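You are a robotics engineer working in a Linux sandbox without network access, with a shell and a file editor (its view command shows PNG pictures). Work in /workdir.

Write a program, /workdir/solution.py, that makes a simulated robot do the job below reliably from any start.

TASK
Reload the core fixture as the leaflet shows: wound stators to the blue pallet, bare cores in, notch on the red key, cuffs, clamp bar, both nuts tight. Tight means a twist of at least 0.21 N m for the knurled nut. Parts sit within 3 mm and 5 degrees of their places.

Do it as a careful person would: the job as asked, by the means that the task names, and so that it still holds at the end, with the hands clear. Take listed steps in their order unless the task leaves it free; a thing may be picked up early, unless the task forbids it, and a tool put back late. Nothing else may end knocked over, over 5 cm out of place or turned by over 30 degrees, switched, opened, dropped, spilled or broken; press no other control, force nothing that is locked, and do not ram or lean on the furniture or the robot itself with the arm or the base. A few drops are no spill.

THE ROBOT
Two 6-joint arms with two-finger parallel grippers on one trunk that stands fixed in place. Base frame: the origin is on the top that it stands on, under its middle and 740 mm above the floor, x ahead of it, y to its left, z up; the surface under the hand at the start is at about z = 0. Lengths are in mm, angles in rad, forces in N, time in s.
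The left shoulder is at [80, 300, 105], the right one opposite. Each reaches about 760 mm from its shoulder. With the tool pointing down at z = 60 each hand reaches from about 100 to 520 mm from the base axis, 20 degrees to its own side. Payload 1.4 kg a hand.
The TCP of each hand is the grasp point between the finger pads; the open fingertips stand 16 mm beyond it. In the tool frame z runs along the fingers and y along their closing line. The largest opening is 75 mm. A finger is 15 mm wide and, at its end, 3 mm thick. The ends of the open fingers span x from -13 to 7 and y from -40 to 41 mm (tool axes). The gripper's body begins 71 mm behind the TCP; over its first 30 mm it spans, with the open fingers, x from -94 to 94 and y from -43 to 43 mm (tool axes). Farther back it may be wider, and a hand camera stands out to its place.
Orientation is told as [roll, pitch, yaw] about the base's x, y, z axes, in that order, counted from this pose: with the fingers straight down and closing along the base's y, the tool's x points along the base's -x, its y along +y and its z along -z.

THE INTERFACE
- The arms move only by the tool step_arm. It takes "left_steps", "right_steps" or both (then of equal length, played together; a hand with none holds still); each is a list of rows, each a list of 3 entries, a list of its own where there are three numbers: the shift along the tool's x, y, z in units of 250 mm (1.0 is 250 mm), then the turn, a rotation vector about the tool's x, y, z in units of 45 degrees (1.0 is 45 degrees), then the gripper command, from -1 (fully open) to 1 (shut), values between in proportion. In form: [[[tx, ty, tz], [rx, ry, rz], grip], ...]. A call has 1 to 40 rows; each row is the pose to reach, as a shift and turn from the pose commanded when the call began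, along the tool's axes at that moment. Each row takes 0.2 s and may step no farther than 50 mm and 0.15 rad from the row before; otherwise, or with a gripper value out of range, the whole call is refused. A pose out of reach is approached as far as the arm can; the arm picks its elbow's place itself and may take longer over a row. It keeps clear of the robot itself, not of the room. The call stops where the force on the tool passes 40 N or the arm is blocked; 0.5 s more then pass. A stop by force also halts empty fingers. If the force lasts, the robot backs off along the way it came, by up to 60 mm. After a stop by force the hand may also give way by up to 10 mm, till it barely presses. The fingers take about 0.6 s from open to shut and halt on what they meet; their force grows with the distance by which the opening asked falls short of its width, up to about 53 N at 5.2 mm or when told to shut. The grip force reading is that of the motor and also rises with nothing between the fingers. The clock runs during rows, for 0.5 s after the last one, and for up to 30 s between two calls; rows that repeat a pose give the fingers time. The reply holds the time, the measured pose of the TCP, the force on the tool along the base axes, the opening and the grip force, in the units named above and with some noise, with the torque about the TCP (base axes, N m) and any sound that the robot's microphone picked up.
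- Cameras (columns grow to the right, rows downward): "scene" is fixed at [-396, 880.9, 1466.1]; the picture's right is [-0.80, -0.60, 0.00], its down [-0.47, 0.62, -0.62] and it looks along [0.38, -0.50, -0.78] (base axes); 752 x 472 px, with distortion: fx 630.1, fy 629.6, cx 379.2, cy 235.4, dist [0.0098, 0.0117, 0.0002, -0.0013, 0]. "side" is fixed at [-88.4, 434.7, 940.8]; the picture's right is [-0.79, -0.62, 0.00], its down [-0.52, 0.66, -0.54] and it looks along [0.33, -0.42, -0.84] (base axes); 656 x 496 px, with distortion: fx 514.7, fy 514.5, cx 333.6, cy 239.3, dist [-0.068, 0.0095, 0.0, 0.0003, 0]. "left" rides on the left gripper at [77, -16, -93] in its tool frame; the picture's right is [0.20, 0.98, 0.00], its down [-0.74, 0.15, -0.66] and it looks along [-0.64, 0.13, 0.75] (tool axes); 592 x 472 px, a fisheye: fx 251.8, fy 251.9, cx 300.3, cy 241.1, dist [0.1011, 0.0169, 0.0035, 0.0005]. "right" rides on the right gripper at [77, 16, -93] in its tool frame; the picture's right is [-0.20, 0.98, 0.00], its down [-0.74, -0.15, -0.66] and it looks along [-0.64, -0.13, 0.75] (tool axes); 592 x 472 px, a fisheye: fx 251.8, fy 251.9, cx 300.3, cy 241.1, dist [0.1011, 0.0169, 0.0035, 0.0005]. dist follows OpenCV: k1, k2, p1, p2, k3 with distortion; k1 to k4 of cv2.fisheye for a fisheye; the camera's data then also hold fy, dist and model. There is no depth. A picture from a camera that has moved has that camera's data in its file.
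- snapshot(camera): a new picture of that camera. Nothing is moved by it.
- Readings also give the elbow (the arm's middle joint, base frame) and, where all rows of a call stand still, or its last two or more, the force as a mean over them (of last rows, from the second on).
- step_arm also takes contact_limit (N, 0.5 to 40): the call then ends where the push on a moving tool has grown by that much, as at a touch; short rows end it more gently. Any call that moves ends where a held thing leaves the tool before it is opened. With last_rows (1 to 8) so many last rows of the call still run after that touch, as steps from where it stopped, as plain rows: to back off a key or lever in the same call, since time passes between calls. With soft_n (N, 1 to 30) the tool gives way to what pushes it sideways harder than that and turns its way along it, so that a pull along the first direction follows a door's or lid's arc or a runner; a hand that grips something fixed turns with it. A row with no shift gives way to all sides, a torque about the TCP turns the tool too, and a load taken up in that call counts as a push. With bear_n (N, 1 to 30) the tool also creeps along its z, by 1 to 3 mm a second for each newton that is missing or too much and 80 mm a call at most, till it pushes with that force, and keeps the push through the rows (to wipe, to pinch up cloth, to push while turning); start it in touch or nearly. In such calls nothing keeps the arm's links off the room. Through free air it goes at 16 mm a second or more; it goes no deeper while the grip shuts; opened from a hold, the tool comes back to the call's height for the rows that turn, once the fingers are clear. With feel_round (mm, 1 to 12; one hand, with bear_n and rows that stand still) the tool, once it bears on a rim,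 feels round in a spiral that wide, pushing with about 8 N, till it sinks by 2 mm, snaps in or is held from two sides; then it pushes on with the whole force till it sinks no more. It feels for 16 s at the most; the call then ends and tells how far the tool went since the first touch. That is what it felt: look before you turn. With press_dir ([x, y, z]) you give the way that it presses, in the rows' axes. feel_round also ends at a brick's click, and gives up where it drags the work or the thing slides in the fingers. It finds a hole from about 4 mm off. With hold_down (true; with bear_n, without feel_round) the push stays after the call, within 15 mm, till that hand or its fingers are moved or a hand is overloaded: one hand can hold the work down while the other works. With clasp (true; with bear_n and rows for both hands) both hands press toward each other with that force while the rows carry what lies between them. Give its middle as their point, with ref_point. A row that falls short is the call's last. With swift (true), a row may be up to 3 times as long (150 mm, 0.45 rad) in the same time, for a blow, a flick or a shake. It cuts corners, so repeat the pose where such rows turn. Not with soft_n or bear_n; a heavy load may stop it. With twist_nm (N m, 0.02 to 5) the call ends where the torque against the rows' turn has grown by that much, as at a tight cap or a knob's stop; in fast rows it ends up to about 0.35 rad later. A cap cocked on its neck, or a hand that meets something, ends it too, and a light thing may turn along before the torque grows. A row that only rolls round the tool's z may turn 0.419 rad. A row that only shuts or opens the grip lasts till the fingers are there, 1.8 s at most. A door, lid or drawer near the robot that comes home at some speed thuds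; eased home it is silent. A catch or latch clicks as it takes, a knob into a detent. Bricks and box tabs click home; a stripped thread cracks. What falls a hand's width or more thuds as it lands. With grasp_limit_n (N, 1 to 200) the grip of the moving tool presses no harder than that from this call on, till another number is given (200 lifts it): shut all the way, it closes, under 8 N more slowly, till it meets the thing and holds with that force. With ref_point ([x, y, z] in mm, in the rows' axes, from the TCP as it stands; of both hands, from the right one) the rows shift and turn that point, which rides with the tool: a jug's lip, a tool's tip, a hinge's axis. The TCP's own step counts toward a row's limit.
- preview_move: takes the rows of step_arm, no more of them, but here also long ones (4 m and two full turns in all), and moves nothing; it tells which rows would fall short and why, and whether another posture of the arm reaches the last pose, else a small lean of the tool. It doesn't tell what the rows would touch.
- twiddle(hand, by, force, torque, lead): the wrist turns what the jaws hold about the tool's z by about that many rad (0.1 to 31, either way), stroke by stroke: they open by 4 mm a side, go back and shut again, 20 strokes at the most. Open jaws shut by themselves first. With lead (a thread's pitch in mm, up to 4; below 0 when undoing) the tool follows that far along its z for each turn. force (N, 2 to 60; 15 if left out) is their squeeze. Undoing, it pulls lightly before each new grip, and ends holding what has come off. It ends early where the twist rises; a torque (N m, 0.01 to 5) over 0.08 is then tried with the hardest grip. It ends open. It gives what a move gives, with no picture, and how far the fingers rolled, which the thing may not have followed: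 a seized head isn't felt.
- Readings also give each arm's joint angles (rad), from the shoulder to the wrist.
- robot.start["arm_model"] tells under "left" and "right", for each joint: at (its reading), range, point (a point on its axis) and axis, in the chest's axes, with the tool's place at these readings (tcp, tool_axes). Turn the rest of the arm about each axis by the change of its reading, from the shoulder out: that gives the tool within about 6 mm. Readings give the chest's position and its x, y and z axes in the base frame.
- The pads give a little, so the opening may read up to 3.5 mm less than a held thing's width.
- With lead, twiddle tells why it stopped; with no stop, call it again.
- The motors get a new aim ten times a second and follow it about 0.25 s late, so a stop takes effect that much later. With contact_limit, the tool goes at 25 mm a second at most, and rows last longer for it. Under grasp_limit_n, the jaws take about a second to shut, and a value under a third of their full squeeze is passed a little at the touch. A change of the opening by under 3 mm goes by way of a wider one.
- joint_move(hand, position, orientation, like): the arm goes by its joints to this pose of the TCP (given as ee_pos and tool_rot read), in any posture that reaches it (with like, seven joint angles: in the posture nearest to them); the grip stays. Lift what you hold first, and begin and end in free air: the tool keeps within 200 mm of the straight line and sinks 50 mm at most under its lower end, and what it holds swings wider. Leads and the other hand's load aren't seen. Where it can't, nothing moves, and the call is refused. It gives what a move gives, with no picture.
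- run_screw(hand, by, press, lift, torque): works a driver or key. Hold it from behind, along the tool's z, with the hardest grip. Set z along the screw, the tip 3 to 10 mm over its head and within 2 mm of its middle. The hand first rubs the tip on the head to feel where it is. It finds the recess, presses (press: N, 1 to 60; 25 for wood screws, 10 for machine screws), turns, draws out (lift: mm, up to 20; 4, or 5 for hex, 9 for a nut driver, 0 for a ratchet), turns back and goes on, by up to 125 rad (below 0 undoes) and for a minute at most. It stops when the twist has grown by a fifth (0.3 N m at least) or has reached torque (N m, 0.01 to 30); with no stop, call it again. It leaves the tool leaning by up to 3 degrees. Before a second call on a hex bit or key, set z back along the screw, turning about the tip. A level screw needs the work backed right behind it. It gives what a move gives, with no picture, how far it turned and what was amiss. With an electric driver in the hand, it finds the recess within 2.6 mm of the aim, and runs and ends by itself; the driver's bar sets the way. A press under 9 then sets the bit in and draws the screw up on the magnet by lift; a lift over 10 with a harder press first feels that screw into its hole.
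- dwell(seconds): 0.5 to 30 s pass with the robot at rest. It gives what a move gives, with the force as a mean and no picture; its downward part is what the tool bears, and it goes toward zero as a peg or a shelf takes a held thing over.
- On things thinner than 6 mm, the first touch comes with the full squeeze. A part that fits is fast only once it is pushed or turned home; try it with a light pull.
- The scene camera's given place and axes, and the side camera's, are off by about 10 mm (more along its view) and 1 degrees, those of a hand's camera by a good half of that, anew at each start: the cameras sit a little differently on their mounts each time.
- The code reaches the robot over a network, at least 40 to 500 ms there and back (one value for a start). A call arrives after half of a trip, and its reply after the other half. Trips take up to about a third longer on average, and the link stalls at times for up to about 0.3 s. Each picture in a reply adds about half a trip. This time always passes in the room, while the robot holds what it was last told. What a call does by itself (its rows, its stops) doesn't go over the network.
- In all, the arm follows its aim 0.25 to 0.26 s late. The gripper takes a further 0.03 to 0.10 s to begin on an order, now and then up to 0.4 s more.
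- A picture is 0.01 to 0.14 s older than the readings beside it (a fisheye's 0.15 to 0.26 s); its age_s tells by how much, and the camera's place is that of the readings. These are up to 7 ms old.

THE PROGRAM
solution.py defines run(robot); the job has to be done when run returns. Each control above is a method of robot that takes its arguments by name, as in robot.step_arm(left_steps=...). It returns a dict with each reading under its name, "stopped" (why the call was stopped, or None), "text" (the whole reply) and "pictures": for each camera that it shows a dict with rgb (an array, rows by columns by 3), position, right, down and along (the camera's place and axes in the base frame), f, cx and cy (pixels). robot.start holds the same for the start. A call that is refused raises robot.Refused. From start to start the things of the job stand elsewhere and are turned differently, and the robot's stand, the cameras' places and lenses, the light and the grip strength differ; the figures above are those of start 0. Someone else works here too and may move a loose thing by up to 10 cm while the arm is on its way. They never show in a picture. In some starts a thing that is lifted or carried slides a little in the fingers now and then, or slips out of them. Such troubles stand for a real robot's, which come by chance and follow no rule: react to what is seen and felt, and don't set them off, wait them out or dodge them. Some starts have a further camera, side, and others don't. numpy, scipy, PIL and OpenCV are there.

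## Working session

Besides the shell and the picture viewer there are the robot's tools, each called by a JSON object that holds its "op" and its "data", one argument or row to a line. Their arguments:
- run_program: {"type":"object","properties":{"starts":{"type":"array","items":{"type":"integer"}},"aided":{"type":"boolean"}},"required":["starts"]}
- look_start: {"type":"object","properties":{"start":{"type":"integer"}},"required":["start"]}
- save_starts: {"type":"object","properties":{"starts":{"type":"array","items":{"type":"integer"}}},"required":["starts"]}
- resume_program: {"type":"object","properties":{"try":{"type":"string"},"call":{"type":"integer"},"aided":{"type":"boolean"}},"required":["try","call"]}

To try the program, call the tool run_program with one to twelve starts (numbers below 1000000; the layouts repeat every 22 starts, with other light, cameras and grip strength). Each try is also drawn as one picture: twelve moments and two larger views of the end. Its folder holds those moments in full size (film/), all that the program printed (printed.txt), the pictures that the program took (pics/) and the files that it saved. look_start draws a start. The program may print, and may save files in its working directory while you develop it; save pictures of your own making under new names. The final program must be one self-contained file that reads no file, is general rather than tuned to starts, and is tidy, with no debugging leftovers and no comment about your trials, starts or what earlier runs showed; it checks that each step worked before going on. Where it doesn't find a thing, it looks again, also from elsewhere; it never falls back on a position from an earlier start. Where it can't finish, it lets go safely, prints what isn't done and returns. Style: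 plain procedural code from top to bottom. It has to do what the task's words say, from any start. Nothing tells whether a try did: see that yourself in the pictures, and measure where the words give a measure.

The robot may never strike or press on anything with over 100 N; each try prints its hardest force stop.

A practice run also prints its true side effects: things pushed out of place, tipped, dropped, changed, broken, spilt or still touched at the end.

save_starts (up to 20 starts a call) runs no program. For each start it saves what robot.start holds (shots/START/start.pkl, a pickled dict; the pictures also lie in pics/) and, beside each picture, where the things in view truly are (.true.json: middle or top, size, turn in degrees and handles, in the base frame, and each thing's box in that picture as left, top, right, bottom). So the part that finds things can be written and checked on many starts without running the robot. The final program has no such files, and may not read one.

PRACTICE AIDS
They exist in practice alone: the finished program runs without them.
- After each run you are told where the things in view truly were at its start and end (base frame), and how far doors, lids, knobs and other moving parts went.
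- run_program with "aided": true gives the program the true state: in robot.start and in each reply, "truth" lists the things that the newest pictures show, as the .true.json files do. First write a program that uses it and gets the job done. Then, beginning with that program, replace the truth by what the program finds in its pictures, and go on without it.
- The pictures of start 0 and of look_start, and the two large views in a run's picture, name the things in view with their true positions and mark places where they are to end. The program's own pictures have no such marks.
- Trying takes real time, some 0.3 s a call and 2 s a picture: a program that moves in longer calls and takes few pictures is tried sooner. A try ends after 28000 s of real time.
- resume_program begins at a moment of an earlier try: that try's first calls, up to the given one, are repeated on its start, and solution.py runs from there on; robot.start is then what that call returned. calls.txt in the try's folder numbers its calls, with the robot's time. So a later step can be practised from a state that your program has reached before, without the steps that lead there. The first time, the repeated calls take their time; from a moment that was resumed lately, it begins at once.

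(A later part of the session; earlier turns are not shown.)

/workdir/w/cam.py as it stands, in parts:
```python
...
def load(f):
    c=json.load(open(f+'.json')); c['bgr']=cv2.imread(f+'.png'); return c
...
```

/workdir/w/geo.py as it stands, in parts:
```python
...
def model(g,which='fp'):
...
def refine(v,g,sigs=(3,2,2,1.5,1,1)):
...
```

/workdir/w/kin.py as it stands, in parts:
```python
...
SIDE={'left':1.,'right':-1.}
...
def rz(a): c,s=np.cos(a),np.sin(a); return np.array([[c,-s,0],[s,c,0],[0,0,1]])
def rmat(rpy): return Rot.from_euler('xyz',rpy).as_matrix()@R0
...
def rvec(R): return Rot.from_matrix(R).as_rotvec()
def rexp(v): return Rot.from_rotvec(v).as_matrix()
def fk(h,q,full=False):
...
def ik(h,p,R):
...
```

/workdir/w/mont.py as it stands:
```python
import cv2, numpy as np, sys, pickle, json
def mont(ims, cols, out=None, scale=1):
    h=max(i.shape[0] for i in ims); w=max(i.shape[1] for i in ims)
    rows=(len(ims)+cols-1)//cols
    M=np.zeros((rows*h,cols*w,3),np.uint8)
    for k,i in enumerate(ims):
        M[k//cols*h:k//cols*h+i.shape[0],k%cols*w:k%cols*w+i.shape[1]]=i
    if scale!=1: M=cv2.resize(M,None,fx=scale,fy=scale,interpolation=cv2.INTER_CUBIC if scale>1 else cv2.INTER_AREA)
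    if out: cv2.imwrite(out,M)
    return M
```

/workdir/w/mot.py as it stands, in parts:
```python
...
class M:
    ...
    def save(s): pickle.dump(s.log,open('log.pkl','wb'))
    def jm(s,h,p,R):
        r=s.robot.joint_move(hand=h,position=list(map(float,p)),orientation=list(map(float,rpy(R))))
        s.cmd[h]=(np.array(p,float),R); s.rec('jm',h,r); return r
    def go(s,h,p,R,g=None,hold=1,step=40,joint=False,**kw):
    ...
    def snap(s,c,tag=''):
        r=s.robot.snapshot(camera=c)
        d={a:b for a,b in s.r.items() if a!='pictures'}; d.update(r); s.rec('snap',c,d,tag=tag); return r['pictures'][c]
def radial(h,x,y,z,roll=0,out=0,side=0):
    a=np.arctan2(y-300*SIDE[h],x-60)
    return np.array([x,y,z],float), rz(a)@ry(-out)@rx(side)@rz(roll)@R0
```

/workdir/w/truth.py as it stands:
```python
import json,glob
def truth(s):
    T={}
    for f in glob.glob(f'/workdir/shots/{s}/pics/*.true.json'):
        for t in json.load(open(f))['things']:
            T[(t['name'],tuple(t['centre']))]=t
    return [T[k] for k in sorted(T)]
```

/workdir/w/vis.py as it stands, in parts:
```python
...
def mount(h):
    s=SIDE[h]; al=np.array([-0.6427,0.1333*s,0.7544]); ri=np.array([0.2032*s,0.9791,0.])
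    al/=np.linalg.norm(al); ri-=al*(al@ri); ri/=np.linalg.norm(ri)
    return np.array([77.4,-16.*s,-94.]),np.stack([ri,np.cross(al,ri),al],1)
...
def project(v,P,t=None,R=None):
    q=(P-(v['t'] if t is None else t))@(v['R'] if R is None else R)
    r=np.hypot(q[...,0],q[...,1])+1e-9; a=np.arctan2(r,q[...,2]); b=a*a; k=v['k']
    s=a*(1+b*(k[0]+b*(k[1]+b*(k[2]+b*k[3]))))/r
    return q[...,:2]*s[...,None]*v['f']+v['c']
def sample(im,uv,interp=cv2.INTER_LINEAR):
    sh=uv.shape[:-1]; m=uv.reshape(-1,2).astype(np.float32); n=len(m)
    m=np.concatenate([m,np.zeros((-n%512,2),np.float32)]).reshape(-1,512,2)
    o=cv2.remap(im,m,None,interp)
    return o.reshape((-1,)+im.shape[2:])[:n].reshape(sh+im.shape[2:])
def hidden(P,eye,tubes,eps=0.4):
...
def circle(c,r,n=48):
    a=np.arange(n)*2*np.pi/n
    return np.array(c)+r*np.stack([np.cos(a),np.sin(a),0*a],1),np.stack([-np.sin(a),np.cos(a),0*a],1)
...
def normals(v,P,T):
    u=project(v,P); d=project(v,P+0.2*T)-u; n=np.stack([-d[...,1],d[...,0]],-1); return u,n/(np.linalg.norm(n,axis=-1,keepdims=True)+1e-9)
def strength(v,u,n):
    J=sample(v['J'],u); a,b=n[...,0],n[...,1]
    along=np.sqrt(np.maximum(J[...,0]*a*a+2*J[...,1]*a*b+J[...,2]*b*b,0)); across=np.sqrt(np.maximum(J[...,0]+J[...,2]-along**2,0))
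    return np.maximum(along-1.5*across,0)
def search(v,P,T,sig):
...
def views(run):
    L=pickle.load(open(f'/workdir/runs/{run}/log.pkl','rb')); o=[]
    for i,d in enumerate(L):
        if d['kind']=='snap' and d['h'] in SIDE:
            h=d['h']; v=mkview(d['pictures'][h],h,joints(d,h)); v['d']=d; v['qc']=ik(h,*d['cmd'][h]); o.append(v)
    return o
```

View /workdir/w/a.png

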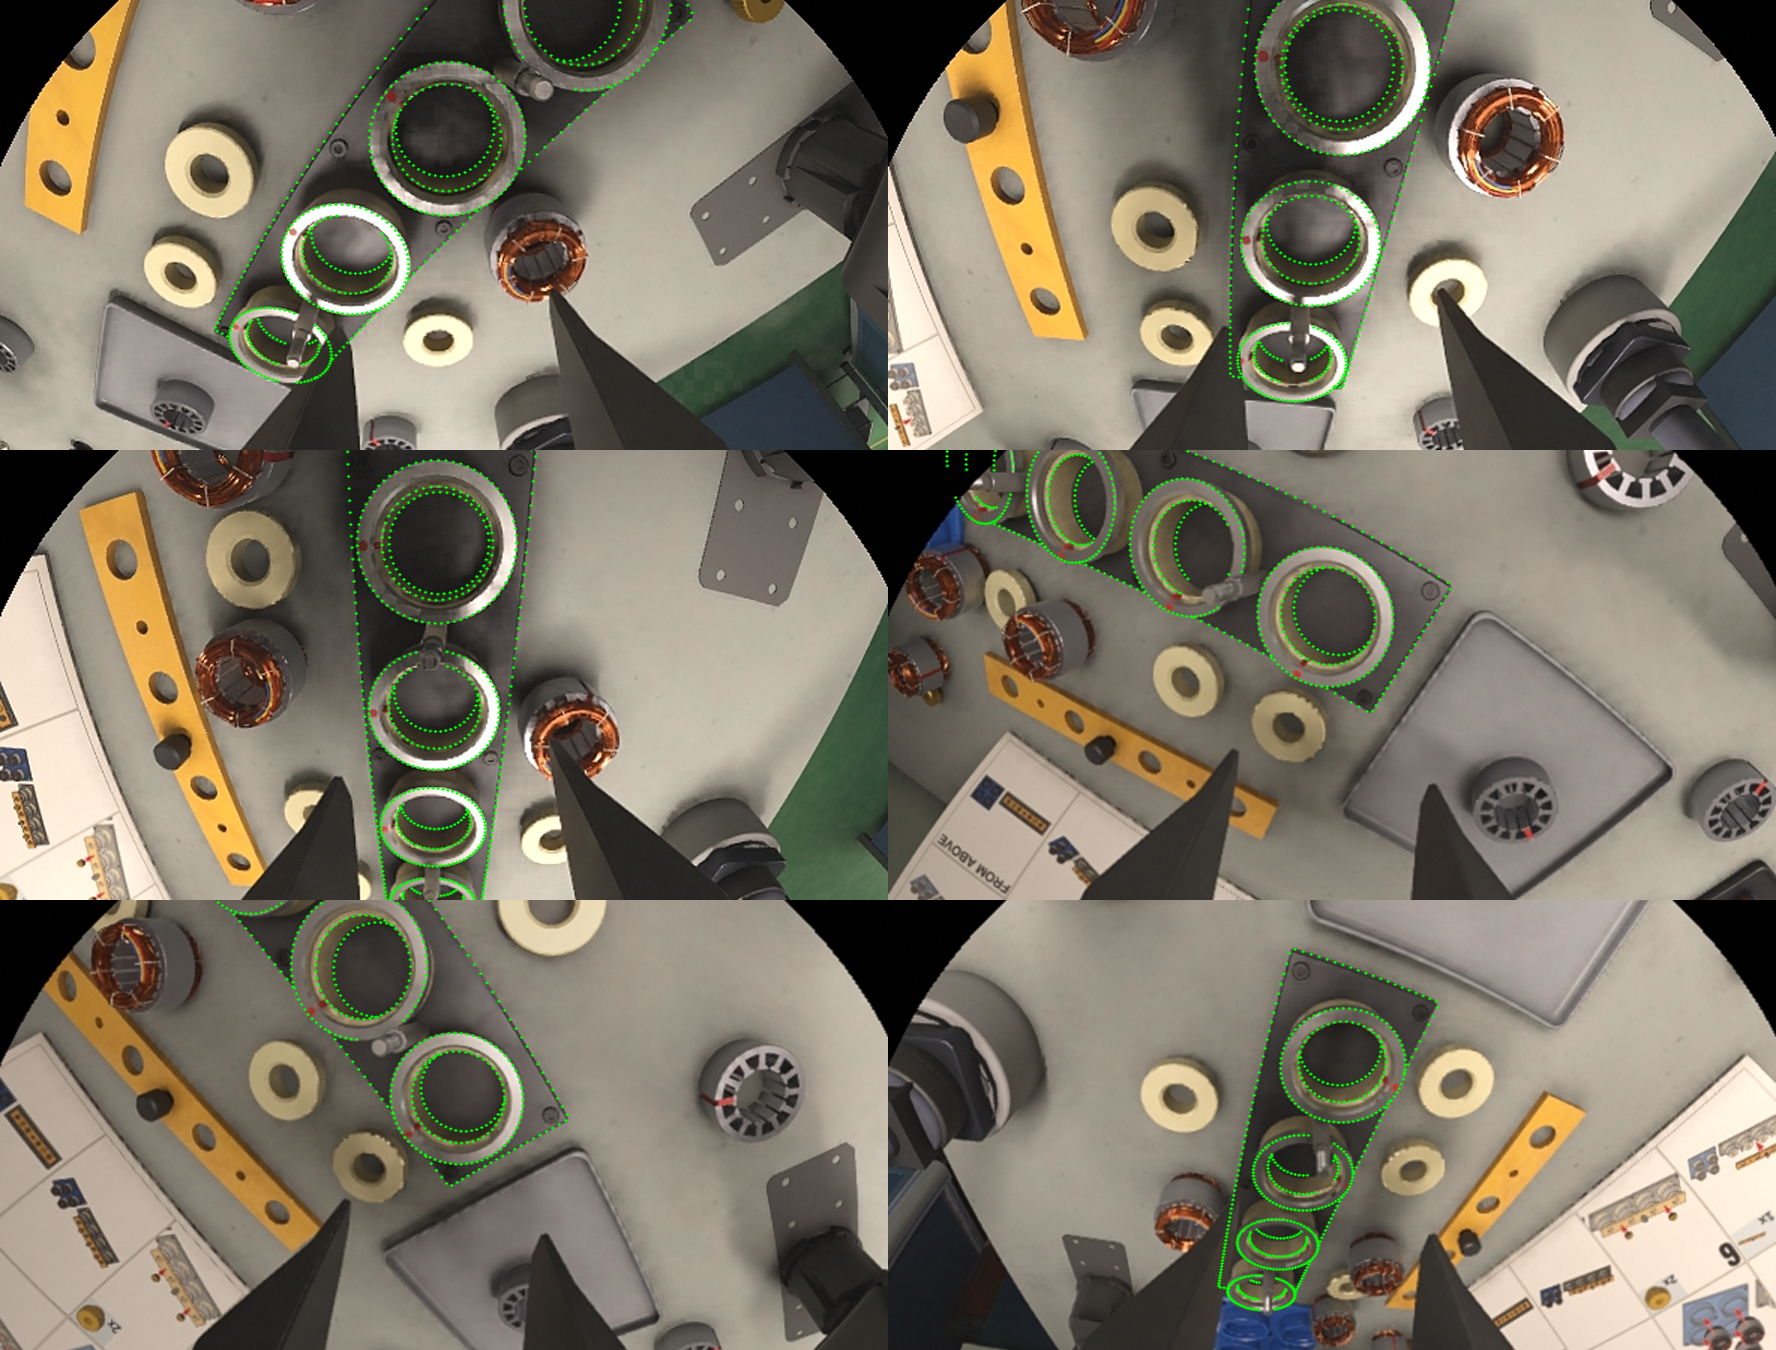

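```bash
cd /workdir/w; sleep 60; cat /tmp/bash_jobs.1000/198e307faf20/stdout; ls *.poses; cat > ba.py <<'E'
from geo import *
V=[]
for run in ('005_start0',):
    W=views(run)[:40]; ps=pickle.load(open(f'{run}.poses','rb'))
    for v,p in zip(W,ps):
        v.update(p)
        if v['sc'][0]>0.4: V.append(v)
g=dict(G); names=['ro','zt','px','py','rb','zl']
for it,sig in enumerate((2.5,2,1.5,1.2,1,1,1)):
    H=np.zeros((len(names),)*2); b=np.zeros(len(names)); rs=[]
    for v in V:
        refine(v,g,(sig,sig))
        P0,T0,tubes=model(g); k=~hidden(P0,v['t'],tubes); P,T=P0[k],T0[k]
        u,n,off,w=search(v,P,T,sig); w=w/(1+(off/(0.4*sig))**2)
        Jc=np.stack([((project(v,P,v['t']+e[:3],rexp(e[3:]/150)@v['R'])-u)*n).sum(1)/0.01 for e in np.eye(6)*0.01],1)
        Jg=np.stack([((project(v,model({**g,a:g[a]+.01})[0][k])-u)*n).sum(1)/0.01 for a in names],1)
        A=np.linalg.solve((Jc.T*w)@Jc+np.eye(6)*1e-3,(Jc.T*w)@Jg); Jg=Jg-Jc@A
        H+=(Jg.T*w)@Jg; b+=(Jg.T*w)@off; rs.append(np.sqrt((w*off**2).sum()/w.sum()))
    x=np.linalg.solve(H,b)
    for a,d in zip(names,x): g[a]+=1.5*d
    print({a:round(float(g[a]),2) for a in names},np.mean(rs))
pickle.dump(([{k:v[k] for k in v if k not in('d',)} for v in V],g),open('ba0.pkl','wb'))
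E
time python3 ba.py
```

```text
0.40 0.49 0.50 0.54 0.52 0.48 0.37 0.40 0.49 0.56 0.53 0.39 0.46 0.43 0.45 0.45 0.53 0.46 0.50 0.54 0.34 0.49 0.35 0.36 0.34 0.30 0.35 0.39 0.47 0.33 0.31 0.42 0.51 0.42 0.42 0.32 0.44 0.46 0.33 0.47 
0.29 0.44 0.42 0.44 0.46 0.41 0.33 0.35 0.20 0.30 0.23 0.28 0.41 0.27 0.36 0.21 0.44 0.36 0.41 0.47 0.26 0.41 0.29 0.27 0.30 0.23 0.28 0.33 0.43 0.27 0.23 0.37 0.41 0.34 0.29 0.25 0.35 0.37 0.34 0.39 
0.36 0.46 0.44 0.50 0.48 0.46 0.31 0.37 0.45 0.51 0.48 0.36 0.46 0.39 0.39 0.41 0.45 0.40 0.45 0.51 0.32 0.49 0.30 0.32 0.26 0.22 0.35 0.37 0.51 0.22 0.16 0.15 0.48 0.39 0.36 0.25 0.40 0.48 0.25 0.46 
005_start0.poses
005_start1.poses
005_start12.poses
{'ro': 35.85, 'zt': 35.13, 'px': 45.06, 'py': 175.0, 'rb': 25.69, 'zl': 26.49} 0.5216737813138994
{'ro': 35.73, 'zt': 35.44, 'px': 44.99, 'py': 174.71, 'rb': 25.67, 'zl': 26.77} 0.3650924385886887
{'ro': 35.74, 'zt': 35.45, 'px': 44.99, 'py': 174.69, 'rb': 25.66, 'zl': 26.75} 0.3165252320309046
{'ro': 35.73, 'zt': 35.44, 'px': 44.98, 'py': 174.66, 'rb': 25.65, 'zl': 26.75} 0.2861375906744303
{'ro': 35.73, 'zt': 35.43, 'px': 44.97, 'py': 174.65, 'rb': 25.64, 'zl': 26.74} 0.2632851278269453
{'ro': 35.73, 'zt': 35.43, 'px': 44.96, 'py': 174.64, 'rb': 25.64, 'zl': 26.73} 0.2630678060424635
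{'ro': 35.73, 'zt': 35.43, 'px': 44.96, 'py': 174.64, 'rb': 25.64, 'zl': 26.73} 0.2629651052038246
real	0m9.364s
user	0m7.879s
sys	0m1.441s
```

```bash
cd /workdir/w; cat > ba2.py <<'E'
from geo import *
from truth import truth
V,g=pickle.load(open('ba0.pkl','rb'))
def fitcirc(V,c,r,free=(0,1,2,3),sigs=(6,4,3,2,1.5,1,1),tubes=None,n=48):
    x=np.array([*c,r],float)
    for sig in sigs:
        H=np.eye(4)*1e-3; b=np.zeros(4); cnt=0
        for v in V:
            P,T=circle(x[:3],x[3],n); u,nn,off,w=search(v,P,T,sig); w=w/(1+(off/(0.4*sig))**2)
            if tubes: w=w*~hidden(P,v['t'],tubes)
            J=np.stack([((project(v,circle((x+e)[:3],(x+e)[3],n)[0])-u)*nn).sum(1)/0.01 for e in np.eye(4)*.01],1)
            H+=(J.T*w)@J; b+=(J.T*w)@off; cnt+=w.sum()
        f=list(free); x[f]+=np.linalg.solve(H[np.ix_(f,f)],b[f])
    return x,cnt
if __name__=='__main__':
  for t in truth(0):
    if t['tilt']==0 and 'stator' not in t['name'] and 'bar' not in t['name']:
        c=np.array(t['centre'])-[245,-72,0]; c[2]=t['foot_top_z'][1]
        x,cnt=fitcirc(V,c,t['size'][0]/2-0.3,(0,1)); x,cnt=fitcirc(V,x[:3],x[3],sigs=(2,1.5,1,1,1))
        print(t['name'],t['centre'],x,x[:3]-c,int(cnt))
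  for y in (-84,84): print('stud',fitcirc(V,[0,y,84],3.5,n=16,sigs=(8,6,4,3,2,1.5,1,1)))
  for x,y in ((0,-232),(0,-308),(76,-232),(76,-308)):
    a,cnt=fitcirc(V,[x,y,26],32,(0,1)); print('pocket',fitcirc(V,a[:3],a[3],sigs=(2,1.5,1,1,1)))
E
time python3 ba2.py
```

```text
knurled nut [512.0, -359.0, 9.0] [ 271.3  -290.59   16.63   13.95] [ 4.3  -3.59 -1.37] 32
mandrel nut [390.0, 445.0, 12.0] [144.68 523.21  21.05  15.19] [-0.32  6.21 -1.95] 66
nylon cuff [151.0, -11.0, 9.0] [-93.7   69.2   13.27  25.7 ] [ 0.3   8.2  -3.73] 404
nylon cuff [326.0, 52.0, 9.0] [ 81.39 132.38  14.6   25.85] [ 0.39  8.38 -2.4 ] 593
nylon cuff [334.0, -27.0, 9.0] [88.73 53.11 14.62 25.87] [-0.27  8.11 -2.38] 701
nylon cuff [345.0, -202.0, 9.0] [  99.58 -122.26   15.41   25.7 ] [-0.42  7.74 -1.59] 418
stud (array([ -0.12, -84.08,  79.39,   3.03]), np.float64(116.4012548935663))
stud (array([-0.46, 83.98, 79.63,  2.98]), np.float64(116.35044498321594))
pocket (array([  -2.03, -233.4 ,   27.18,   30.98]), np.float64(102.93390764829951))
pocket (array([  -2.94, -314.6 ,   25.78,   31.42]), np.float64(123.63466571752362))
pocket (array([  76.07, -234.61,   24.44,   31.44]), np.float64(99.07956835373109))
pocket (array([  73.96, -313.77,   25.84,   32.3 ]), np.float64(125.03572565369551))
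real	0m5.263s
user	0m5.231s
sys	0m0.265s
```

```bash
cd /workdir/w; cat > ba3.py <<'E'
from ba2 import *
for v in V: v['t']=v['t']+[245,-80,2]
def rzmap(V,cs,r0,r1,z0,z1,st=0.25,n=24,dmax=260,S=14):
    r,z=np.meshgrid(np.arange(r0,r1,st),np.arange(z1,z0,-st)); A=np.zeros(r.shape); N=np.zeros(r.shape)
    for c in cs:
      for v in V:
        if np.linalg.norm(v['t']-[c[0],c[1],30])>dmax: continue
        for a in np.arange(n)*2*np.pi/n:
            e=np.array([np.cos(a),np.sin(a),0]); P=np.array([c[0],c[1],0])+r[...,None]*e+z[...,None]*Z
            u0,nn=normals(v,P[len(P)//2,P.shape[1]//2],np.array([-e[1],e[0],0]))
            if not sample(v['valid'],u0[None],cv2.INTER_NEAREST)[0]: continue
            u=project(v,P); s=strength(v,u,nn); ok=sample(v['valid'],u,cv2.INTER_NEAREST)
            A+=s/(s+8)*ok; N+=ok
    A/=N+1; A=(A-A.min())/(A.max()-A.min())
    im=cv2.applyColorMap((cv2.resize(A,None,fx=S*st,fy=S*st,interpolation=cv2.INTER_CUBIC).clip(0,1)*255).astype(np.uint8),cv2.COLORMAP_TURBO)
    for zz in range(int(np.ceil(z0/2))*2,int(z1),2):
        y=int((z1-zz+st/2)*S); cv2.putText(im,str(zz),(0,y+4),0,0.4,(255,255,255),1)
        for rr in range(int(np.ceil(r0/2))*2,int(r1),2): cv2.circle(im,(int((rr-r0+st/2)*S),y),1,(255,255,255),-1)
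    for rr in range(int(np.ceil(r0/2))*2,int(r1),2): cv2.putText(im,str(rr),(int((rr-r0+st/2)*S)-7,10),0,0.4,(255,255,255),1)
    return im
if __name__=='__main__':
    ims=[rzmap(V,[(245,-80+k*84) for k in (-1.5,-.5,.5,1.5)],20,42,-2,46,n=12,dmax=210),
     rzmap(V,[(245,-164),(245,4)],0,12,42,90,n=12),
     rzmap(V,[(243,-313.4)],20,42,-2,46,dmax=330),
     rzmap(V,[(333.73,-26.89),(326.39,52.38)],6,30,-2,46)]
    cv2.imwrite('a.png',np.hstack(ims))
E
time python3 ba3.py
```

```text
real	0m5.786s
user	0m5.682s
sys	0m0.328s
```

View /workdir/w/a.png

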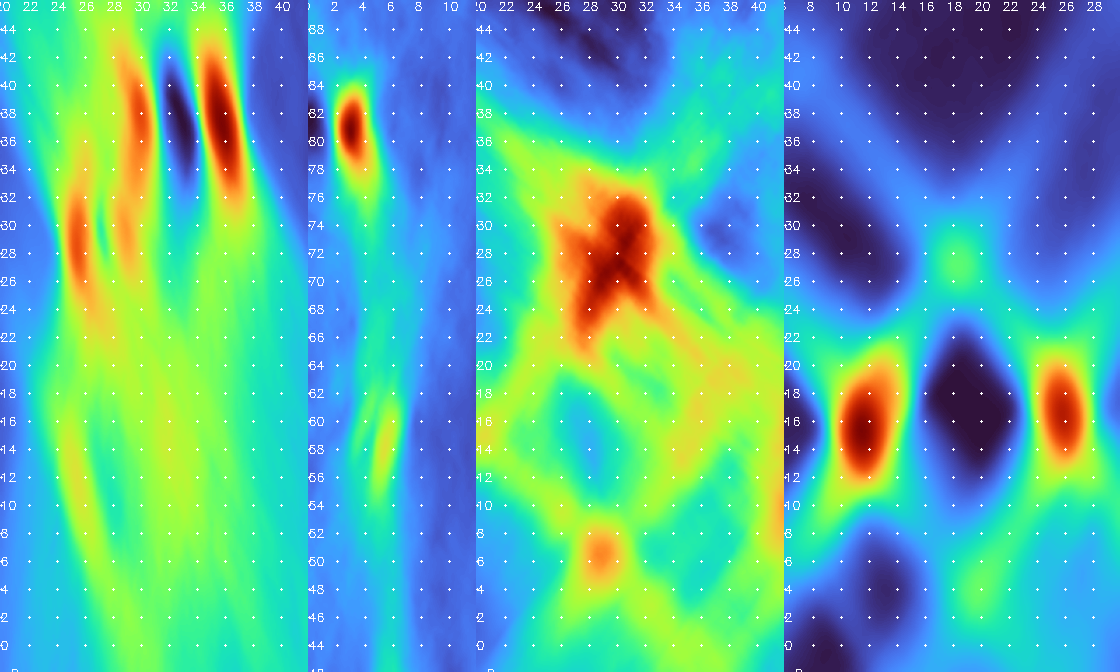

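```bash
cd /workdir/w; cat > cal0.py <<'E'
from geo import *
g=dict(G,ro=35.75,zt=37.6,zp=10,px=45,py=174.7,rb=25.6,zl=28.9,zs=82)
out={}
for run in ('005_start0','005_start1','005_start12'):
    W=views(run)[:40]; ps=pickle.load(open(f'{run}.poses','rb')); o=[]
    for v,p in zip(W,ps):
        v.update(p); v['t']=v['t']+[0,0,2]; v['sc']=refine(v,g,(3,3,2,2,1.5,1,1,1))
        o.append({k:v[k] for k in ('t','R','t0','R0','q','qc','h','sc')})
    out[run]=o; print(' '.join('%.2f'%v['sc'][0] for v in W))
pickle.dump(out,open('cal0.pkl','wb'))
E
python3 cal0.py; cat > cal1.py <<'E'
from vis import *
from scipy.optimize import least_squares
D=pickle.load(open('cal0.pkl','rb'))
def grav(h,q):
    p,R,O,A=fk(h,q,True)
    ms=[(1,(O[1]+O[2])/2,1.4),(2,(O[2]+O[3])/2,1.0),(3,(O[3]+O[4])/2,.45),(4,O[4]+R[:,2]*20,.4),(5,O[4]+R[:,2]*75,.7)]
    return np.array([sum(np.cross(c-O[j],[0,0,-9.81*m])@A[j] for k,c,m in ms if k>=j)/1000 for j in range(6)])
def pred(x,v,mode):
    h=v['h']; y=x[3:].reshape(2,-1)[int(h=='left')]
    q=v['q']+y[:6]
    if 'g' in mode: q=q+y[12:18]*grav(h,v['q'])
    if 'b' in mode: q=q+y[18:24]*np.sign(v['q']-v['qc'])
    if 's' in mode: q=q+y[24:30]*np.tanh(grav(h,v['q'])/0.05)
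    p,R=fk(h,q); mt,mR=mount(h)
    t=p+R@(mt+y[6:9]*100); R=R@rexp(y[9:12])@mR
    return rz(-x[2])@(t-[x[0],x[1],0]),rz(-x[2])@R
def res(x,V,mode):
    o=[]
    for v in V:
        t,R=pred(x,v,mode); w=rvec(v['R']@R.T); foc=v['R'][:,2]*0+np.array([0,0,-170.])
        o.append(np.r_[v['t']-t+np.cross(w,foc),w*57.3])
    return np.array(o)
if __name__=='__main__':
 for run,V in D.items():
  V=[v for v in V if v['sc'][0]>0.33]
  for mode in ('','g','gb','gbs'):
    x0=np.r_[245,-80,0,np.zeros(60)]
    f=lambda x:np.r_[(res(x,V,mode)*[1,1,1,2,2,2]).ravel(),x[3:]*10,x[2]*1000,(x[0]-245)]
    s=least_squares(f,x0,loss='soft_l1',x_scale=np.r_[1,1,.01,np.ones(60)*.01],max_nfev=12); r=res(s.x,V,mode)
    print(run,len(V),mode,s.x[:3],'res',np.median(abs(r),0)*1.48)
    if mode=='gbs' or mode=='':
      for y in s.x[3:].reshape(2,-1): print('   off',(y[:6]*1000).round(),'mt',y[6:9]*100,(y[9:12]*1000).round(),*(('g',(y[12:18]*1000).round(),'b',(y[18:24]*1000).round(),'s',(y[24:]*1000).round()) if mode else ()))
E
time python3 cal1.py
```

```text
0.52 0.63 0.62 0.68 0.64 0.55 0.47 0.50 0.56 0.69 0.65 0.48 0.53 0.54 0.56 0.57 0.64 0.55 0.68 0.68 0.41 0.58 0.41 0.43 0.38 0.35 0.39 0.44 0.61 0.38 0.37 0.53 0.60 0.52 0.46 0.40 0.54 0.56 0.41 0.60
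0.38 0.59 0.58 0.60 0.61 0.47 0.39 0.44 0.18 0.64 0.27 0.47 0.47 0.53 0.46 0.56 0.58 0.51 0.64 0.61 0.34 0.54 0.37 0.33 0.34 0.27 0.39 0.37 0.56 0.34 0.28 0.48 0.51 0.44 0.34 0.31 0.45 0.50 0.43 0.53
0.44 0.59 0.59 0.63 0.60 0.54 0.41 0.48 0.51 0.63 0.60 0.47 0.46 0.51 0.51 0.51 0.59 0.50 0.63 0.64 0.40 0.59 0.36 0.38 0.24 0.22 0.39 0.46 0.59 0.24 0.15 0.21 0.60 0.48 0.41 0.25 0.48 0.59 0.39 0.57
005_start0 40  [241.61 -80.63   0.  ] res [0.75 0.9  0.71 0.31 0.47 0.37]
   off [-6. -3. 30. -7. -1. -5.] mt [-1.51  1.09 -7.09] [  3.   5. -21.]
   off [-18.  11.  12.  24. -23. -61.] mt [  9.76   1.91 -10.89] [ 4. -6. 17.]
005_start0 40 g [242.23 -80.28   0.  ] res [1.25 1.01 0.77 0.4  0.42 0.48]
005_start0 40 gb [242.79 -80.43   0.01] res [0.76 0.79 1.13 0.63 0.53 0.14]
005_start0 40 gbs [242.32 -80.7   -0.01] res [0.7  0.7  0.86 0.5  0.58 0.17]
   off [-8. -3. -3. 14. -1. -3.] mt [-1.55  1.13 -1.18] [  3.   3. -19.] g [-0.  1.  2.  5.  0. -0.] b [3. 1. 1. 1. 1. 2.] s [-0. -3. -3.  1.  0. -0.]
   off [-29.  -5.  -3.  48. -30. -69.] mt [ 7.84  2.84 -2.45] [ 6. -7. 23.] g [ 0.  3. -3. 22.  1. -0.] b [ 9.  4.  0. -1. -1.  0.] s [ 0. -5. -3.  1. -3.  0.]
005_start1 34  [241.7  -86.21  -0.01] res [0.72 0.76 1.05 0.33 0.42 0.22]
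   off [-13.  11.  20.  10.  33. -29.] mt [-5.27 -1.33  4.36] [  9. -12. -21.]
   off [ 42.  -2.  12. -37.  20.  23.] mt [ 1.27 -1.82 -1.2 ] [-5. -8. -3.]
005_start1 34 g [239.97 -85.83  -0.  ] res [0.85 0.57 0.73 0.37 0.36 0.2 ]
005_start1 34 gb [244.46 -79.89  -0.01] res [0.72 0.96 1.37 0.37 1.06 0.09]
005_start1 34 gbs [244.54 -79.8   -0.01] res [0.65 1.16 1.47 0.39 0.92 0.09]
   off [ -6.   9.  -0.  -9.  31. -24.] mt [-1.11 -0.78  0.43] [ 16. -14. -16.] g [ 0.  3.  2. -2. -0. -0.] b [-1.  3. -1. -1. -1.  3.] s [-0.  9. -0. -4. -2.  0.]
   off [ 14.  -1.  -1. -14.   5.   5.] mt [ 0.24 -0.72  0.44] [ 1. -8.  3.] g [0. 1. 1. 0. 0. 0.] b [ 3. -1. -1. -0.  2.  1.] s [-0. -1. -1. -2.  1.  0.]
005_start12 34  [245.8  -80.26   0.  ] res [1.26 0.79 0.85 0.28 0.54 0.35]
   off [ 26.  -4.   6. -16.  49.  23.] mt [ 4.42  0.7  -4.13] [ 4.  3. 22.]
   off [-54.  20.   7.  45. -45. -24.] mt [-1.66  1.48 -1.46] [-6. -4.  9.]
005_start12 34 g [244.73 -82.1    0.01] res [0.65 0.58 0.8  0.3  0.44 0.36]
005_start12 34 gb [245.48 -82.37  -0.  ] res [0.72 0.37 0.92 0.36 0.39 0.14]
005_start12 34 gbs [244.89 -81.81   0.01] res [0.71 0.52 0.79 0.28 0.67 0.14]
   off [ 25. -16.  -3.  -6.  51.  20.] mt [ 3.62  0.76 -0.55] [ 2.  4. 17.] g [0. 4. 1. 9. 1. 0.] b [2. 1. 1. 1. 2. 1.] s [  0. -16.  -3.   1.   3.  -0.]
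   off [-55.   8.   3.  51. -54. -22.] mt [-3.21  1.87 -1.46] [-9. -7.  4.] g [ 0.  1. -0.  4. -0.  0.] b [ 8.  3. -1. -1.  0. -3.] s [-0.  8.  3. -2. -3.  0.]
real	6m19.726s
user	6m29.840s
sys	0m0.148s
```

```bash
cd /workdir/w; cat > cal1.py <<'E'
from vis import *
D=pickle.load(open('cal0.pkl','rb'))
def skew(a): return np.array([[0,-a[2],a[1]],[a[2],0,-a[0]],[-a[1],a[0],0]])
def grav(h,q):
    p,R,O,A=fk(h,q,True)
    ms=[(1,(O[1]+O[2])/2,1.4),(2,(O[2]+O[3])/2,1.0),(3,(O[3]+O[4])/2,.45),(4,O[4]+R[:,2]*20,.4),(5,O[4]+R[:,2]*75,.7)]
    return np.array([sum(np.cross(c-O[j],[0,0,-9.81*m])@A[j] for k,c,m in ms if k>=j)/1000 for j in range(6)])
for run,V in D.items():
  V=[v for v in V if v['sc'][0]>0.36]
  for v in V: v['g']=grav(v['h'],v['q']); v['b']=np.clip((v['q']-v['qc'])/0.004,-1,1)
  for mode in ('','b','gb','gbs'):
    x=np.r_[245,-80,0,np.zeros(60)]; W=np.ones((len(V),1))
    for it in range(6):
      Js=[];rs=[];Q=[]
      for v in V:
        h=v['h']; o=3+30*int(h=='left'); y=x[o:o+30]
        F=[np.ones(6),v['g']*('g' in mode),v['b']*('b' in mode),np.tanh(v['g']/.05)*('s' in mode)]
        q=v['q']+y[:6]+y[12:18]*F[1]+y[18:24]*F[2]+y[24:]*F[3]
        p,R,O,A=fk(h,q,True); mt,mR=mount(h); t=p+R@(mt+y[6:9]); Rc=R@rexp(y[9:12])@mR
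        tm=rz(x[2])@v['t']+[x[0],x[1],0]; Rm=rz(x[2])@v['R']; foc=t+[0,0,-150]
        w=rvec(Rm@Rc.T); r=np.r_[tm-t+np.cross(w,foc-t),w*150]
        Jq=np.vstack([np.cross(A,foc-O).T,A.T*150]); J=np.zeros((6,63))
        J[:,o:o+6]=Jq; J[:,o+12:o+18]=Jq*F[1]; J[:,o+18:o+24]=Jq*F[2]; J[:,o+24:o+30]=Jq*F[3]
        J[:3,o+6:o+9]=R; J[:3,o+9:o+12]=-skew(foc-t)@R; J[3:,o+9:o+12]=R*150
        J[0,0]=J[1,1]=-1; J[:3,2]=-np.cross([0,0,1],foc-[x[0],x[1],0]); J[5,2]=-150
        Js.append(J); rs.append(r); Q.append(np.linalg.solve(Jq,r))
      Js=np.array(Js); rs=np.array(rs)
      if it>1: W=1/(1+(rs**2).sum(1,keepdims=True)/4)
      pr=np.r_[0,0,1e6,np.tile(np.r_[[300]*6,[.05]*3,[3e3]*3,[1e4]*18],2)]; pr[0]=1; x0=np.r_[245,-80,np.zeros(61)]
      A_=(Js*np.sqrt(W)[...,None]).reshape(-1,63); b_=(rs*np.sqrt(W)).ravel()
      x=x+np.linalg.solve(A_.T@A_+np.diag(pr),A_.T@b_-pr*(x-x0))
    print(run,len(V),mode,x[:3],'res',np.median(abs(rs),0)*1.48*[1,1,1,.38,.38,.38],'q',np.median(np.abs(Q),0)*1480)
    if mode in('gbs','b'):
      for y in x[3:].reshape(2,-1): print('   off',(y[:6]*1000).round(),'mt',y[6:9].round(1),(y[9:12]*1000).round(),'b',(y[18:24]*1000).round(1),*(('g',(y[12:18]*1000).round(1),'s',(y[24:]*1000).round()) if 'g' in mode else ()))
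print(np.array([v['g'] for v in V[:4]]))
E
time python3 cal1.py
```

```text
005_start0 39  [243.61 -80.84   0.  ] res [0.87 0.94 0.81 0.27 0.32 0.38] q [4.55 4.76 5.78 3.97 7.25 5.71]
005_start0 39 b [243.94 -81.67   0.  ] res [0.41 0.62 0.77 0.27 0.3  0.13] q [4.69 4.43 4.44 3.85 7.64 4.85]
   off [-14.  -1.  14.   5.   1. -24.] mt [-1.8  2.8 -3.7] [ 1.  5. -9.] b [2.6 0.8 1.5 1.6 0.5 2. ]
   off [-21.  19. -12.  40. -21. -76.] mt [ 9.2  0.1 -7.2] [ 4. -7.  5.] b [ 4.4  0.7 -1.9 -0.3  0.9  1.2]
005_start0 39 gb [243.67 -81.53   0.  ] res [0.34 0.69 0.88 0.3  0.31 0.13] q [4.67 4.64 4.02 4.15 7.25 5.46]
005_start0 39 gbs [243.66 -81.45   0.  ] res [0.36 0.78 0.85 0.32 0.32 0.13] q [4.6  4.74 3.98 3.99 7.08 5.39]
   off [-12.  -6.  -9.   4.   1. -23.] mt [-1.9  2.8 -3.7] [ 1.  6. -8.] b [2.7 1.3 1.3 1.3 1.1 2. ] g [ 0.   1.   4.5 -1.  -0.2  0. ] s [ 0. -0. -0.  1. -1.  0.]
   off [-21.  15. -11.  43. -21. -76.] mt [ 9.1  0.1 -5.8] [ 4. -7.  5.] b [ 4.5  1.1 -1.4 -0.4  0.6  0.9] g [ 0.   0.4 -0.7  9.1  0.2 -0. ] s [ 0.  0. -0. -0.  1. -0.]
005_start1 30  [242.95 -87.73  -0.  ] res [0.89 0.65 1.08 0.31 0.18 0.21] q [6.6  8.09 9.32 5.6  5.54 4.71]
005_start1 30 b [243.44 -88.61  -0.  ] res [0.7  0.45 1.38 0.36 0.19 0.1 ] q [5.2  7.16 7.06 6.23 5.26 5.08]
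   off [-25.  11.   8.  23.  34. -57.] mt [-6.   1.1  7.6] [  6. -11.  -9.] b [ 3.3  2.9  2.2  1.7 -0.2 -0.2]
   off [ 44.  11.  -1. -35.  22.  34.] mt [ 1.5 -0.4 -2.1] [ -0. -13.  -3.] b [ 5.3  0.9  0.2  0.5 -0.4  0. ]
005_start1 30 gb [243.58 -88.21  -0.  ] res [0.68 0.5  1.31 0.32 0.18 0.09] q [4.87 7.24 7.17 4.85 5.53 4.46]
005_start1 30 gbs [243.66 -88.15  -0.  ] res [0.53 0.47 1.03 0.3  0.15 0.09] q [5.47 6.58 7.44 6.31 4.88 4.69]
   off [-24.  16.  11.  15.  35. -56.] mt [-5.8  1.1  5.3] [  5. -11.  -9.] b [ 3.1  2.7  2.2  2.   1.  -0. ] g [ 0.  -0.6  0.5 -8.  -0.2  0. ] s [ 0.  0.  0.  1. -3.  0.]
   off [ 42.   2.  17. -40.  21.  33.] mt [ 1.4 -0.4 -3.3] [  0. -13.  -3.] b [ 6.1  2.6  0.5  0.6 -0.8 -0.2] g [ 0.   1.3 -2.5 -2.4 -0.  -0. ] s [ 0.  0.  1.  1. -3. -0.]
005_start12 34  [245.89 -81.44   0.  ] res [1.07 0.68 1.17 0.31 0.44 0.36] q [5.66 8.09 4.92 4.99 8.8  5.81]
005_start12 34 b [246.08 -82.37   0.  ] res [0.67 0.47 0.91 0.18 0.43 0.15] q [5.9  7.51 7.89 6.03 6.95 4.96]
   off [ 23. -11.  20. -25.  53.  38.] mt [ 4.1 -1.2 -6.5] [1. 3. 7.] b [ 2.3 -2.5  0.5  1.5  1.6  1.6]
   off [-52.  29. -13.  57. -44. -33.] mt [-2.8  1.2  0.8] [-5. -4.  2.] b [ 5.6  0.9 -1.2  0.1  0.7  0.2]
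005_start12 34 gb [245.73 -83.23   0.  ] res [0.53 0.49 0.89 0.23 0.4  0.14] q [5.86 8.13 8.12 5.83 7.03 5.6 ]
005_start12 34 gbs [245.77 -83.36   0.  ] res [0.62 0.49 0.83 0.25 0.37 0.14] q [5.61 8.11 8.26 6.05 6.34 5.74]
   off [ 20. -30.   7. -24.  53.  36.] mt [ 3.8 -1.  -5.7] [2. 3. 7.] b [ 2.5 -0.1  0.5  1.   1.5  1.4] g [ 0.   3.   2.8  6.4 -0.3  0. ] s [ 0. -1.  0. -0.  1.  0.]
   off [-49.  35. -10.  55. -44. -31.] mt [-2.8  1.3  0. ] [-5. -3.  1.] b [ 5.9  0.8 -1.  -0.3  0.7  0.1] g [ 0.  -0.7 -0.5  4.1 -0.4 -0. ] s [ 0.  1. -0. -1. -2. -0.]
[[ 0.    5.1   5.04 -0.03  0.08 -0.  ]
 [ 0.    8.09  5.14  0.08  0.06  0.  ]
 [ 0.    4.71  5.24  0.17 -0.03  0.  ]
 [ 0.    6.97  5.17  0.15  0.1   0.  ]]
real	0m3.656s
user	0m6.325s
sys	0m0.185s
```

```bash
cd /workdir
cat > solution.py <<'E'
import sys; sys.path.insert(0,'/workdir/w')
from mot import *
def run(robot):
    m=M(robot)
    for h in ('right','left'):
        s=SIDE[h]
        m.jm(h,*radial(h,330,300*s,160,0,0.1))
        m.go(h,*radial(h,330,400*s if h=='right' else 330,120,0,0.0),joint=True)
        for g in (-1,-0.3,0.4,1):
            m.go(h,*m.cmd[h],g=g,hold=3); m.snap(h,'finger')
        m.go(h,*m.cmd[h],g=-1,hold=3)
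    m.go('right',[330,-130,130],rmat([0,0,0.6]),joint=True)
    m.go('left',[330,110,150],rmat([-0.5,0,-1.57]),joint=True); m.snap('left')
    m.go('right',[330,-130,130],rmat([0,0,1.57]),joint=True); m.snap('left')
    m.go('right',[330,-130,130],rmat([0,0,0]),joint=True); m.snap('left')
    m.go('left',[330,100,130],rmat([-0.9,0,-1.57]),joint=True); m.snap('left')
    m.go('right',[330,-130,130],rmat([0,0,1.57]),joint=True); m.snap('left')
    m.go('right',[330,-130,130],rmat([0,0,-1.0]),joint=True); m.snap('left')
    m.save()
E
python3 -c "
import sys; sys.path.insert(0,'w')
from kin import *
for p,r in (([330,110,150],[-0.5,0,-1.57]),([330,100,130],[-0.9,0,-1.57])): print(rmat(r)[:,2],ik('left',np.array(p),rmat(r)))
print(rmat([0,-.5,-1.57])[:,2])
"; sed -i 's/rmat(\[-0.5,0,-1.57\])/rmat([0,-0.6,-1.57])/; s/rmat(\[-0.9,0,-1.57\])/rmat([0,-1.0,-1.57])/' solution.py
```

```text
[-4.79425387e-01 -3.81779362e-04 -8.77582562e-01] [ 0.58950707  0.80781066  0.6975957   2.06223952  1.3006686  -1.03926487]
[-7.83326661e-01 -6.23784141e-04 -6.21609968e-01] None
[ 3.81779362e-04 -4.79425387e-01 -8.77582562e-01]
```

{"op": "run_program", "data": {
  "starts": [0,2,3,4]
}}

```text
start 0: the program ran to its end; ended at 46 s after 35 calls; force stops 0; side effects: none; picture: runs/006_start0/film.png
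truly, at the start (base frame, mm): small wound stator middle [166.0, -111.0, 25.0], turned 169.0 degrees; small bare core middle [286.0, 208.0, 17.0], turned -22.0 degrees; nylon cuff middle [326.0, 52.0, 9.0], turned -103.0 degrees; small wound stator middle [342.0, -258.0, 29.0], turned 70.0 degrees; small bare core middle [95.0, 128.0, 13.0], turned -107.0 degrees; nylon cuff middle [334.0, -27.0, 9.0], turned 13.0 degrees; small wound stator middle [466.0, -348.0, 25.0], turned 11.0 degrees; small bare core middle [474.0, 251.0, 13.0], turned -158.0 degrees; nylon cuff middle [345.0, -202.0, 9.0], turned 145.0 degrees; small wound stator middle [350.0, -143.0, 25.0], turned -112.0 degrees; small bare core middle [189.0, 341.0, 13.0], turned 109.0 degrees; nylon cuff middle [151.0, -11.0, 9.0], turned -58.0 degrees; clamp bar middle [431.0, -88.0, 16.0], turned -88.0 degrees; knurled nut middle [189.0, -289.0, 9.0], turned 167.0 degrees; knurled nut middle [512.0, -359.0, 9.0], turned 128.0 degrees; mandrel nut middle [390.0, 445.0, 12.0], turned -90.0 degrees
truly, at the end (base frame, mm): small wound stator middle [166.0, -111.0, 25.0], turned 169.0 degrees; small bare core middle [286.0, 208.0, 17.0], turned -22.0 degrees; nylon cuff middle [326.0, 52.0, 9.0], turned -103.0 degrees; small wound stator middle [342.0, -258.0, 29.0], turned 70.0 degrees; small bare core middle [95.0, 128.0, 13.0], turned -107.0 degrees; nylon cuff middle [334.0, -27.0, 9.0], turned 13.0 degrees; small wound stator middle [466.0, -348.0, 25.0], turned 11.0 degrees; small bare core middle [474.0, 251.0, 13.0], turned -158.0 degrees; nylon cuff middle [345.0, -202.0, 9.0], turned 145.0 degrees; small wound stator middle [350.0, -143.0, 25.0], turned -112.0 degrees; small bare core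 middle [189.0, 341.0, 13.0], turned 109.0 degrees; nylon cuff middle [151.0, -11.0, 9.0], turned -58.0 degrees; clamp bar middle [431.0, -88.0, 16.0], turned -88.0 degrees; knurled nut middle [189.0, -289.0, 9.0], turned 167.0 degrees; knurled nut middle [512.0, -359.0, 9.0], turned 128.0 degrees; grey core tray middle [287.0, 200.0, 7.0], turned -90.0 degrees

start 2: the program ran to its end; ended at 52 s after 35 calls; force stops 0; side effects: none; picture: runs/006_start2/film.png
truly, at the start (base frame, mm): small wound stator middle [356.0, -210.0, 25.0], turned 99.0 degrees; small bare core middle [161.0, -123.0, 13.0], turned -179.0 degrees; nylon cuff middle [374.0, 79.0, 9.0], turned 82.0 degrees; small wound stator middle [245.0, -38.0, 43.0], turned -90.0 degrees; small bare core middle [283.0, 159.0, 17.0], turned 56.0 degrees; nylon cuff middle [348.0, -75.0, 9.0], turned 56.0 degrees; small wound stator middle [178.0, 147.0, 32.0], turned 12.0 degrees; small bare core middle [441.0, 176.0, 13.0], turned -103.0 degrees; nylon cuff middle [573.0, -303.0, 9.0], turned -119.0 degrees; small wound stator middle [337.0, -2.0, 28.0], turned -169.0 degrees; small bare core middle [155.0, 354.0, 13.0], turned 120.0 degrees; nylon cuff middle [334.0, -156.0, 9.0], turned -91.0 degrees; clamp bar middle [427.0, -74.0, 16.0], turned -90.0 degrees; knurled nut middle [124.0, -205.0, 9.0], turned 74.0 degrees; knurled nut middle [459.0, -449.0, 9.0], turned 103.0 degrees; mandrel nut middle [390.0, 445.0, 12.0], turned -90.0 degrees
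truly, at the end (base frame, mm): small wound stator middle [356.0, -210.0, 25.0], turned 99.0 degrees; small bare core middle [161.0, -123.0, 13.0], turned -179.0 degrees; nylon cuff middle [374.0, 79.0, 9.0], turned 82.0 degrees; small wound stator middle [245.0, -38.0, 43.0], turned -90.0 degrees; small bare core middle [283.0, 159.0, 17.0], turned 56.0 degrees; nylon cuff middle [348.0, -75.0, 9.0], turned 56.0 degrees; small wound stator middle [178.0, 147.0, 32.0], turned 12.0 degrees; small bare core middle [441.0, 176.0, 13.0], turned -103.0 degrees; nylon cuff middle [573.0, -303.0, 9.0], turned -119.0 degrees; small wound stator middle [337.0, -2.0, 28.0], turned -169.0 degrees; small bare core middle [155.0, 354.0, 13.0], turned 120.0 degrees; nylon cuff middle [334.0, -156.0, 9.0], turned -91.0 degrees; clamp bar middle [427.0, -74.0, 16.0], turned -90.0 degrees; knurled nut middle [124.0, -205.0, 9.0], turned 74.0 degrees; knurled nut middle [459.0, -449.0, 9.0], turned 103.0 degrees; grey core tray middle [288.0, 200.0, 7.0], turned -90.0 degrees

start 3: the program ran to its end; ended at 41 s after 35 calls; force stops 0; side effects: none; picture: runs/006_start3/film.png
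truly, at the start (base frame, mm): small wound stator middle [297.0, 266.0, 29.0], turned -144.0 degrees; small bare core middle [429.0, 185.0, 13.0], turned 101.0 degrees; nylon cuff middle [325.0, 55.0, 9.0], turned -85.0 degrees; small wound stator middle [412.0, -292.0, 31.0], turned 82.0 degrees; small bare core middle [405.0, 280.0, 13.0], turned -5.0 degrees; nylon cuff middle [320.0, -103.0, 9.0], turned -107.0 degrees; small wound stator middle [325.0, 50.0, 42.0], turned -57.0 degrees; small bare core middle [168.0, 1.0, 13.0], turned -139.0 degrees; nylon cuff middle [177.0, -266.0, 9.0], turned -145.0 degrees; small wound stator middle [438.0, -417.0, 25.0], turned 167.0 degrees; small bare core middle [51.0, 118.0, 13.0], turned 55.0 degrees; nylon cuff middle [454.0, -309.0, 13.0], turned 37.0 degrees; clamp bar middle [448.0, -68.0, 16.0], turned -86.0 degrees; knurled nut middle [352.0, -24.0, 9.0], turned 128.0 degrees; knurled nut middle [362.0, -170.0, 9.0], turned 176.0 degrees; grey core tray middle [289.0, 210.0, 7.0], turned -90.0 degrees
truly, at the end (base frame, mm): small wound stator middle [297.0, 266.0, 29.0], turned -144.0 degrees; small bare core middle [429.0, 185.0, 13.0], turned 101.0 degrees; nylon cuff middle [325.0, 55.0, 9.0], turned -85.0 degrees; small wound stator middle [412.0, -292.0, 31.0], turned 82.0 degrees; small bare core middle [405.0, 280.0, 13.0], turned -5.0 degrees; nylon cuff middle [320.0, -103.0, 9.0], turned -107.0 degrees; small wound stator middle [325.0, 50.0, 42.0], turned -57.0 degrees; small bare core middle [168.0, 1.0, 13.0], turned -139.0 degrees; nylon cuff middle [177.0, -266.0, 9.0], turned -145.0 degrees; small wound stator middle [438.0, -417.0, 25.0], turned 167.0 degrees; small bare core middle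 [51.0, 118.0, 13.0], turned 55.0 degrees; nylon cuff middle [454.0, -309.0, 13.0], turned 37.0 degrees; clamp bar middle [448.0, -68.0, 16.0], turned -86.0 degrees; knurled nut middle [352.0, -24.0, 9.0], turned 128.0 degrees; knurled nut middle [362.0, -170.0, 9.0], turned 176.0 degrees; grey core tray middle [289.0, 210.0, 7.0], turned -90.0 degrees

start 4: the program ran to its end; ended at 43 s after 35 calls; force stops 0; side effects: none; picture: runs/006_start4/film.png
truly, at the start (base frame, mm): small wound stator middle [101.0, -12.0, 25.0], turned -119.0 degrees; small bare core middle [347.0, 29.0, 13.0], turned 104.0 degrees; nylon cuff middle [444.0, 185.0, 9.0], turned 102.0 degrees; small wound stator middle [306.0, -93.0, 31.0], turned -174.0 degrees; small bare core middle [267.0, 170.0, 17.0], turned 178.0 degrees; nylon cuff middle [348.0, -44.0, 9.0], turned 17.0 degrees; small wound stator middle [403.0, -312.0, 25.0], turned -153.0 degrees; small bare core middle [69.0, 145.0, 13.0], turned 84.0 degrees; nylon cuff middle [128.0, -62.0, 9.0], turned 78.0 degrees; small wound stator middle [503.0, -352.0, 25.0], turned 65.0 degrees; small bare core middle [207.0, 339.0, 13.0], turned -15.0 degrees; nylon cuff middle [322.0, -186.0, 9.0], turned -108.0 degrees; clamp bar middle [446.0, -93.0, 16.0], turned -89.0 degrees; knurled nut middle [138.0, -219.0, 9.0], turned 120.0 degrees; knurled nut middle [379.0, -445.0, 9.0], turned 161.0 degrees; mandrel nut middle [390.0, 445.0, 12.0], turned -90.0 degrees
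truly, at the end (base frame, mm): small wound stator middle [101.0, -12.0, 25.0], turned -119.0 degrees; small bare core middle [347.0, 29.0, 13.0], turned 104.0 degrees; nylon cuff middle [444.0, 185.0, 9.0], turned 102.0 degrees; small wound stator middle [306.0, -93.0, 31.0], turned -174.0 degrees; small bare core middle [267.0, 170.0, 17.0], turned 178.0 degrees; nylon cuff middle [348.0, -44.0, 9.0], turned 17.0 degrees; small wound stator middle [403.0, -312.0, 25.0], turned -153.0 degrees; small bare core middle [69.0, 145.0, 13.0], turned 84.0 degrees; nylon cuff middle [128.0, -62.0, 9.0], turned 78.0 degrees; small wound stator middle [503.0, -352.0, 25.0], turned 65.0 degrees; small bare core middle [207.0, 339.0, 13.0], turned -15.0 degrees; nylon cuff middle [322.0, -186.0, 9.0], turned -108.0 degrees; clamp bar middle [446.0, -93.0, 16.0], turned -89.0 degrees; knurled nut middle [138.0, -219.0, 9.0], turned 120.0 degrees; knurled nut middle [379.0, -445.0, 9.0], turned 161.0 degrees; grey core tray middle [287.0, 200.0, 7.0], turned -90.0 degrees
```

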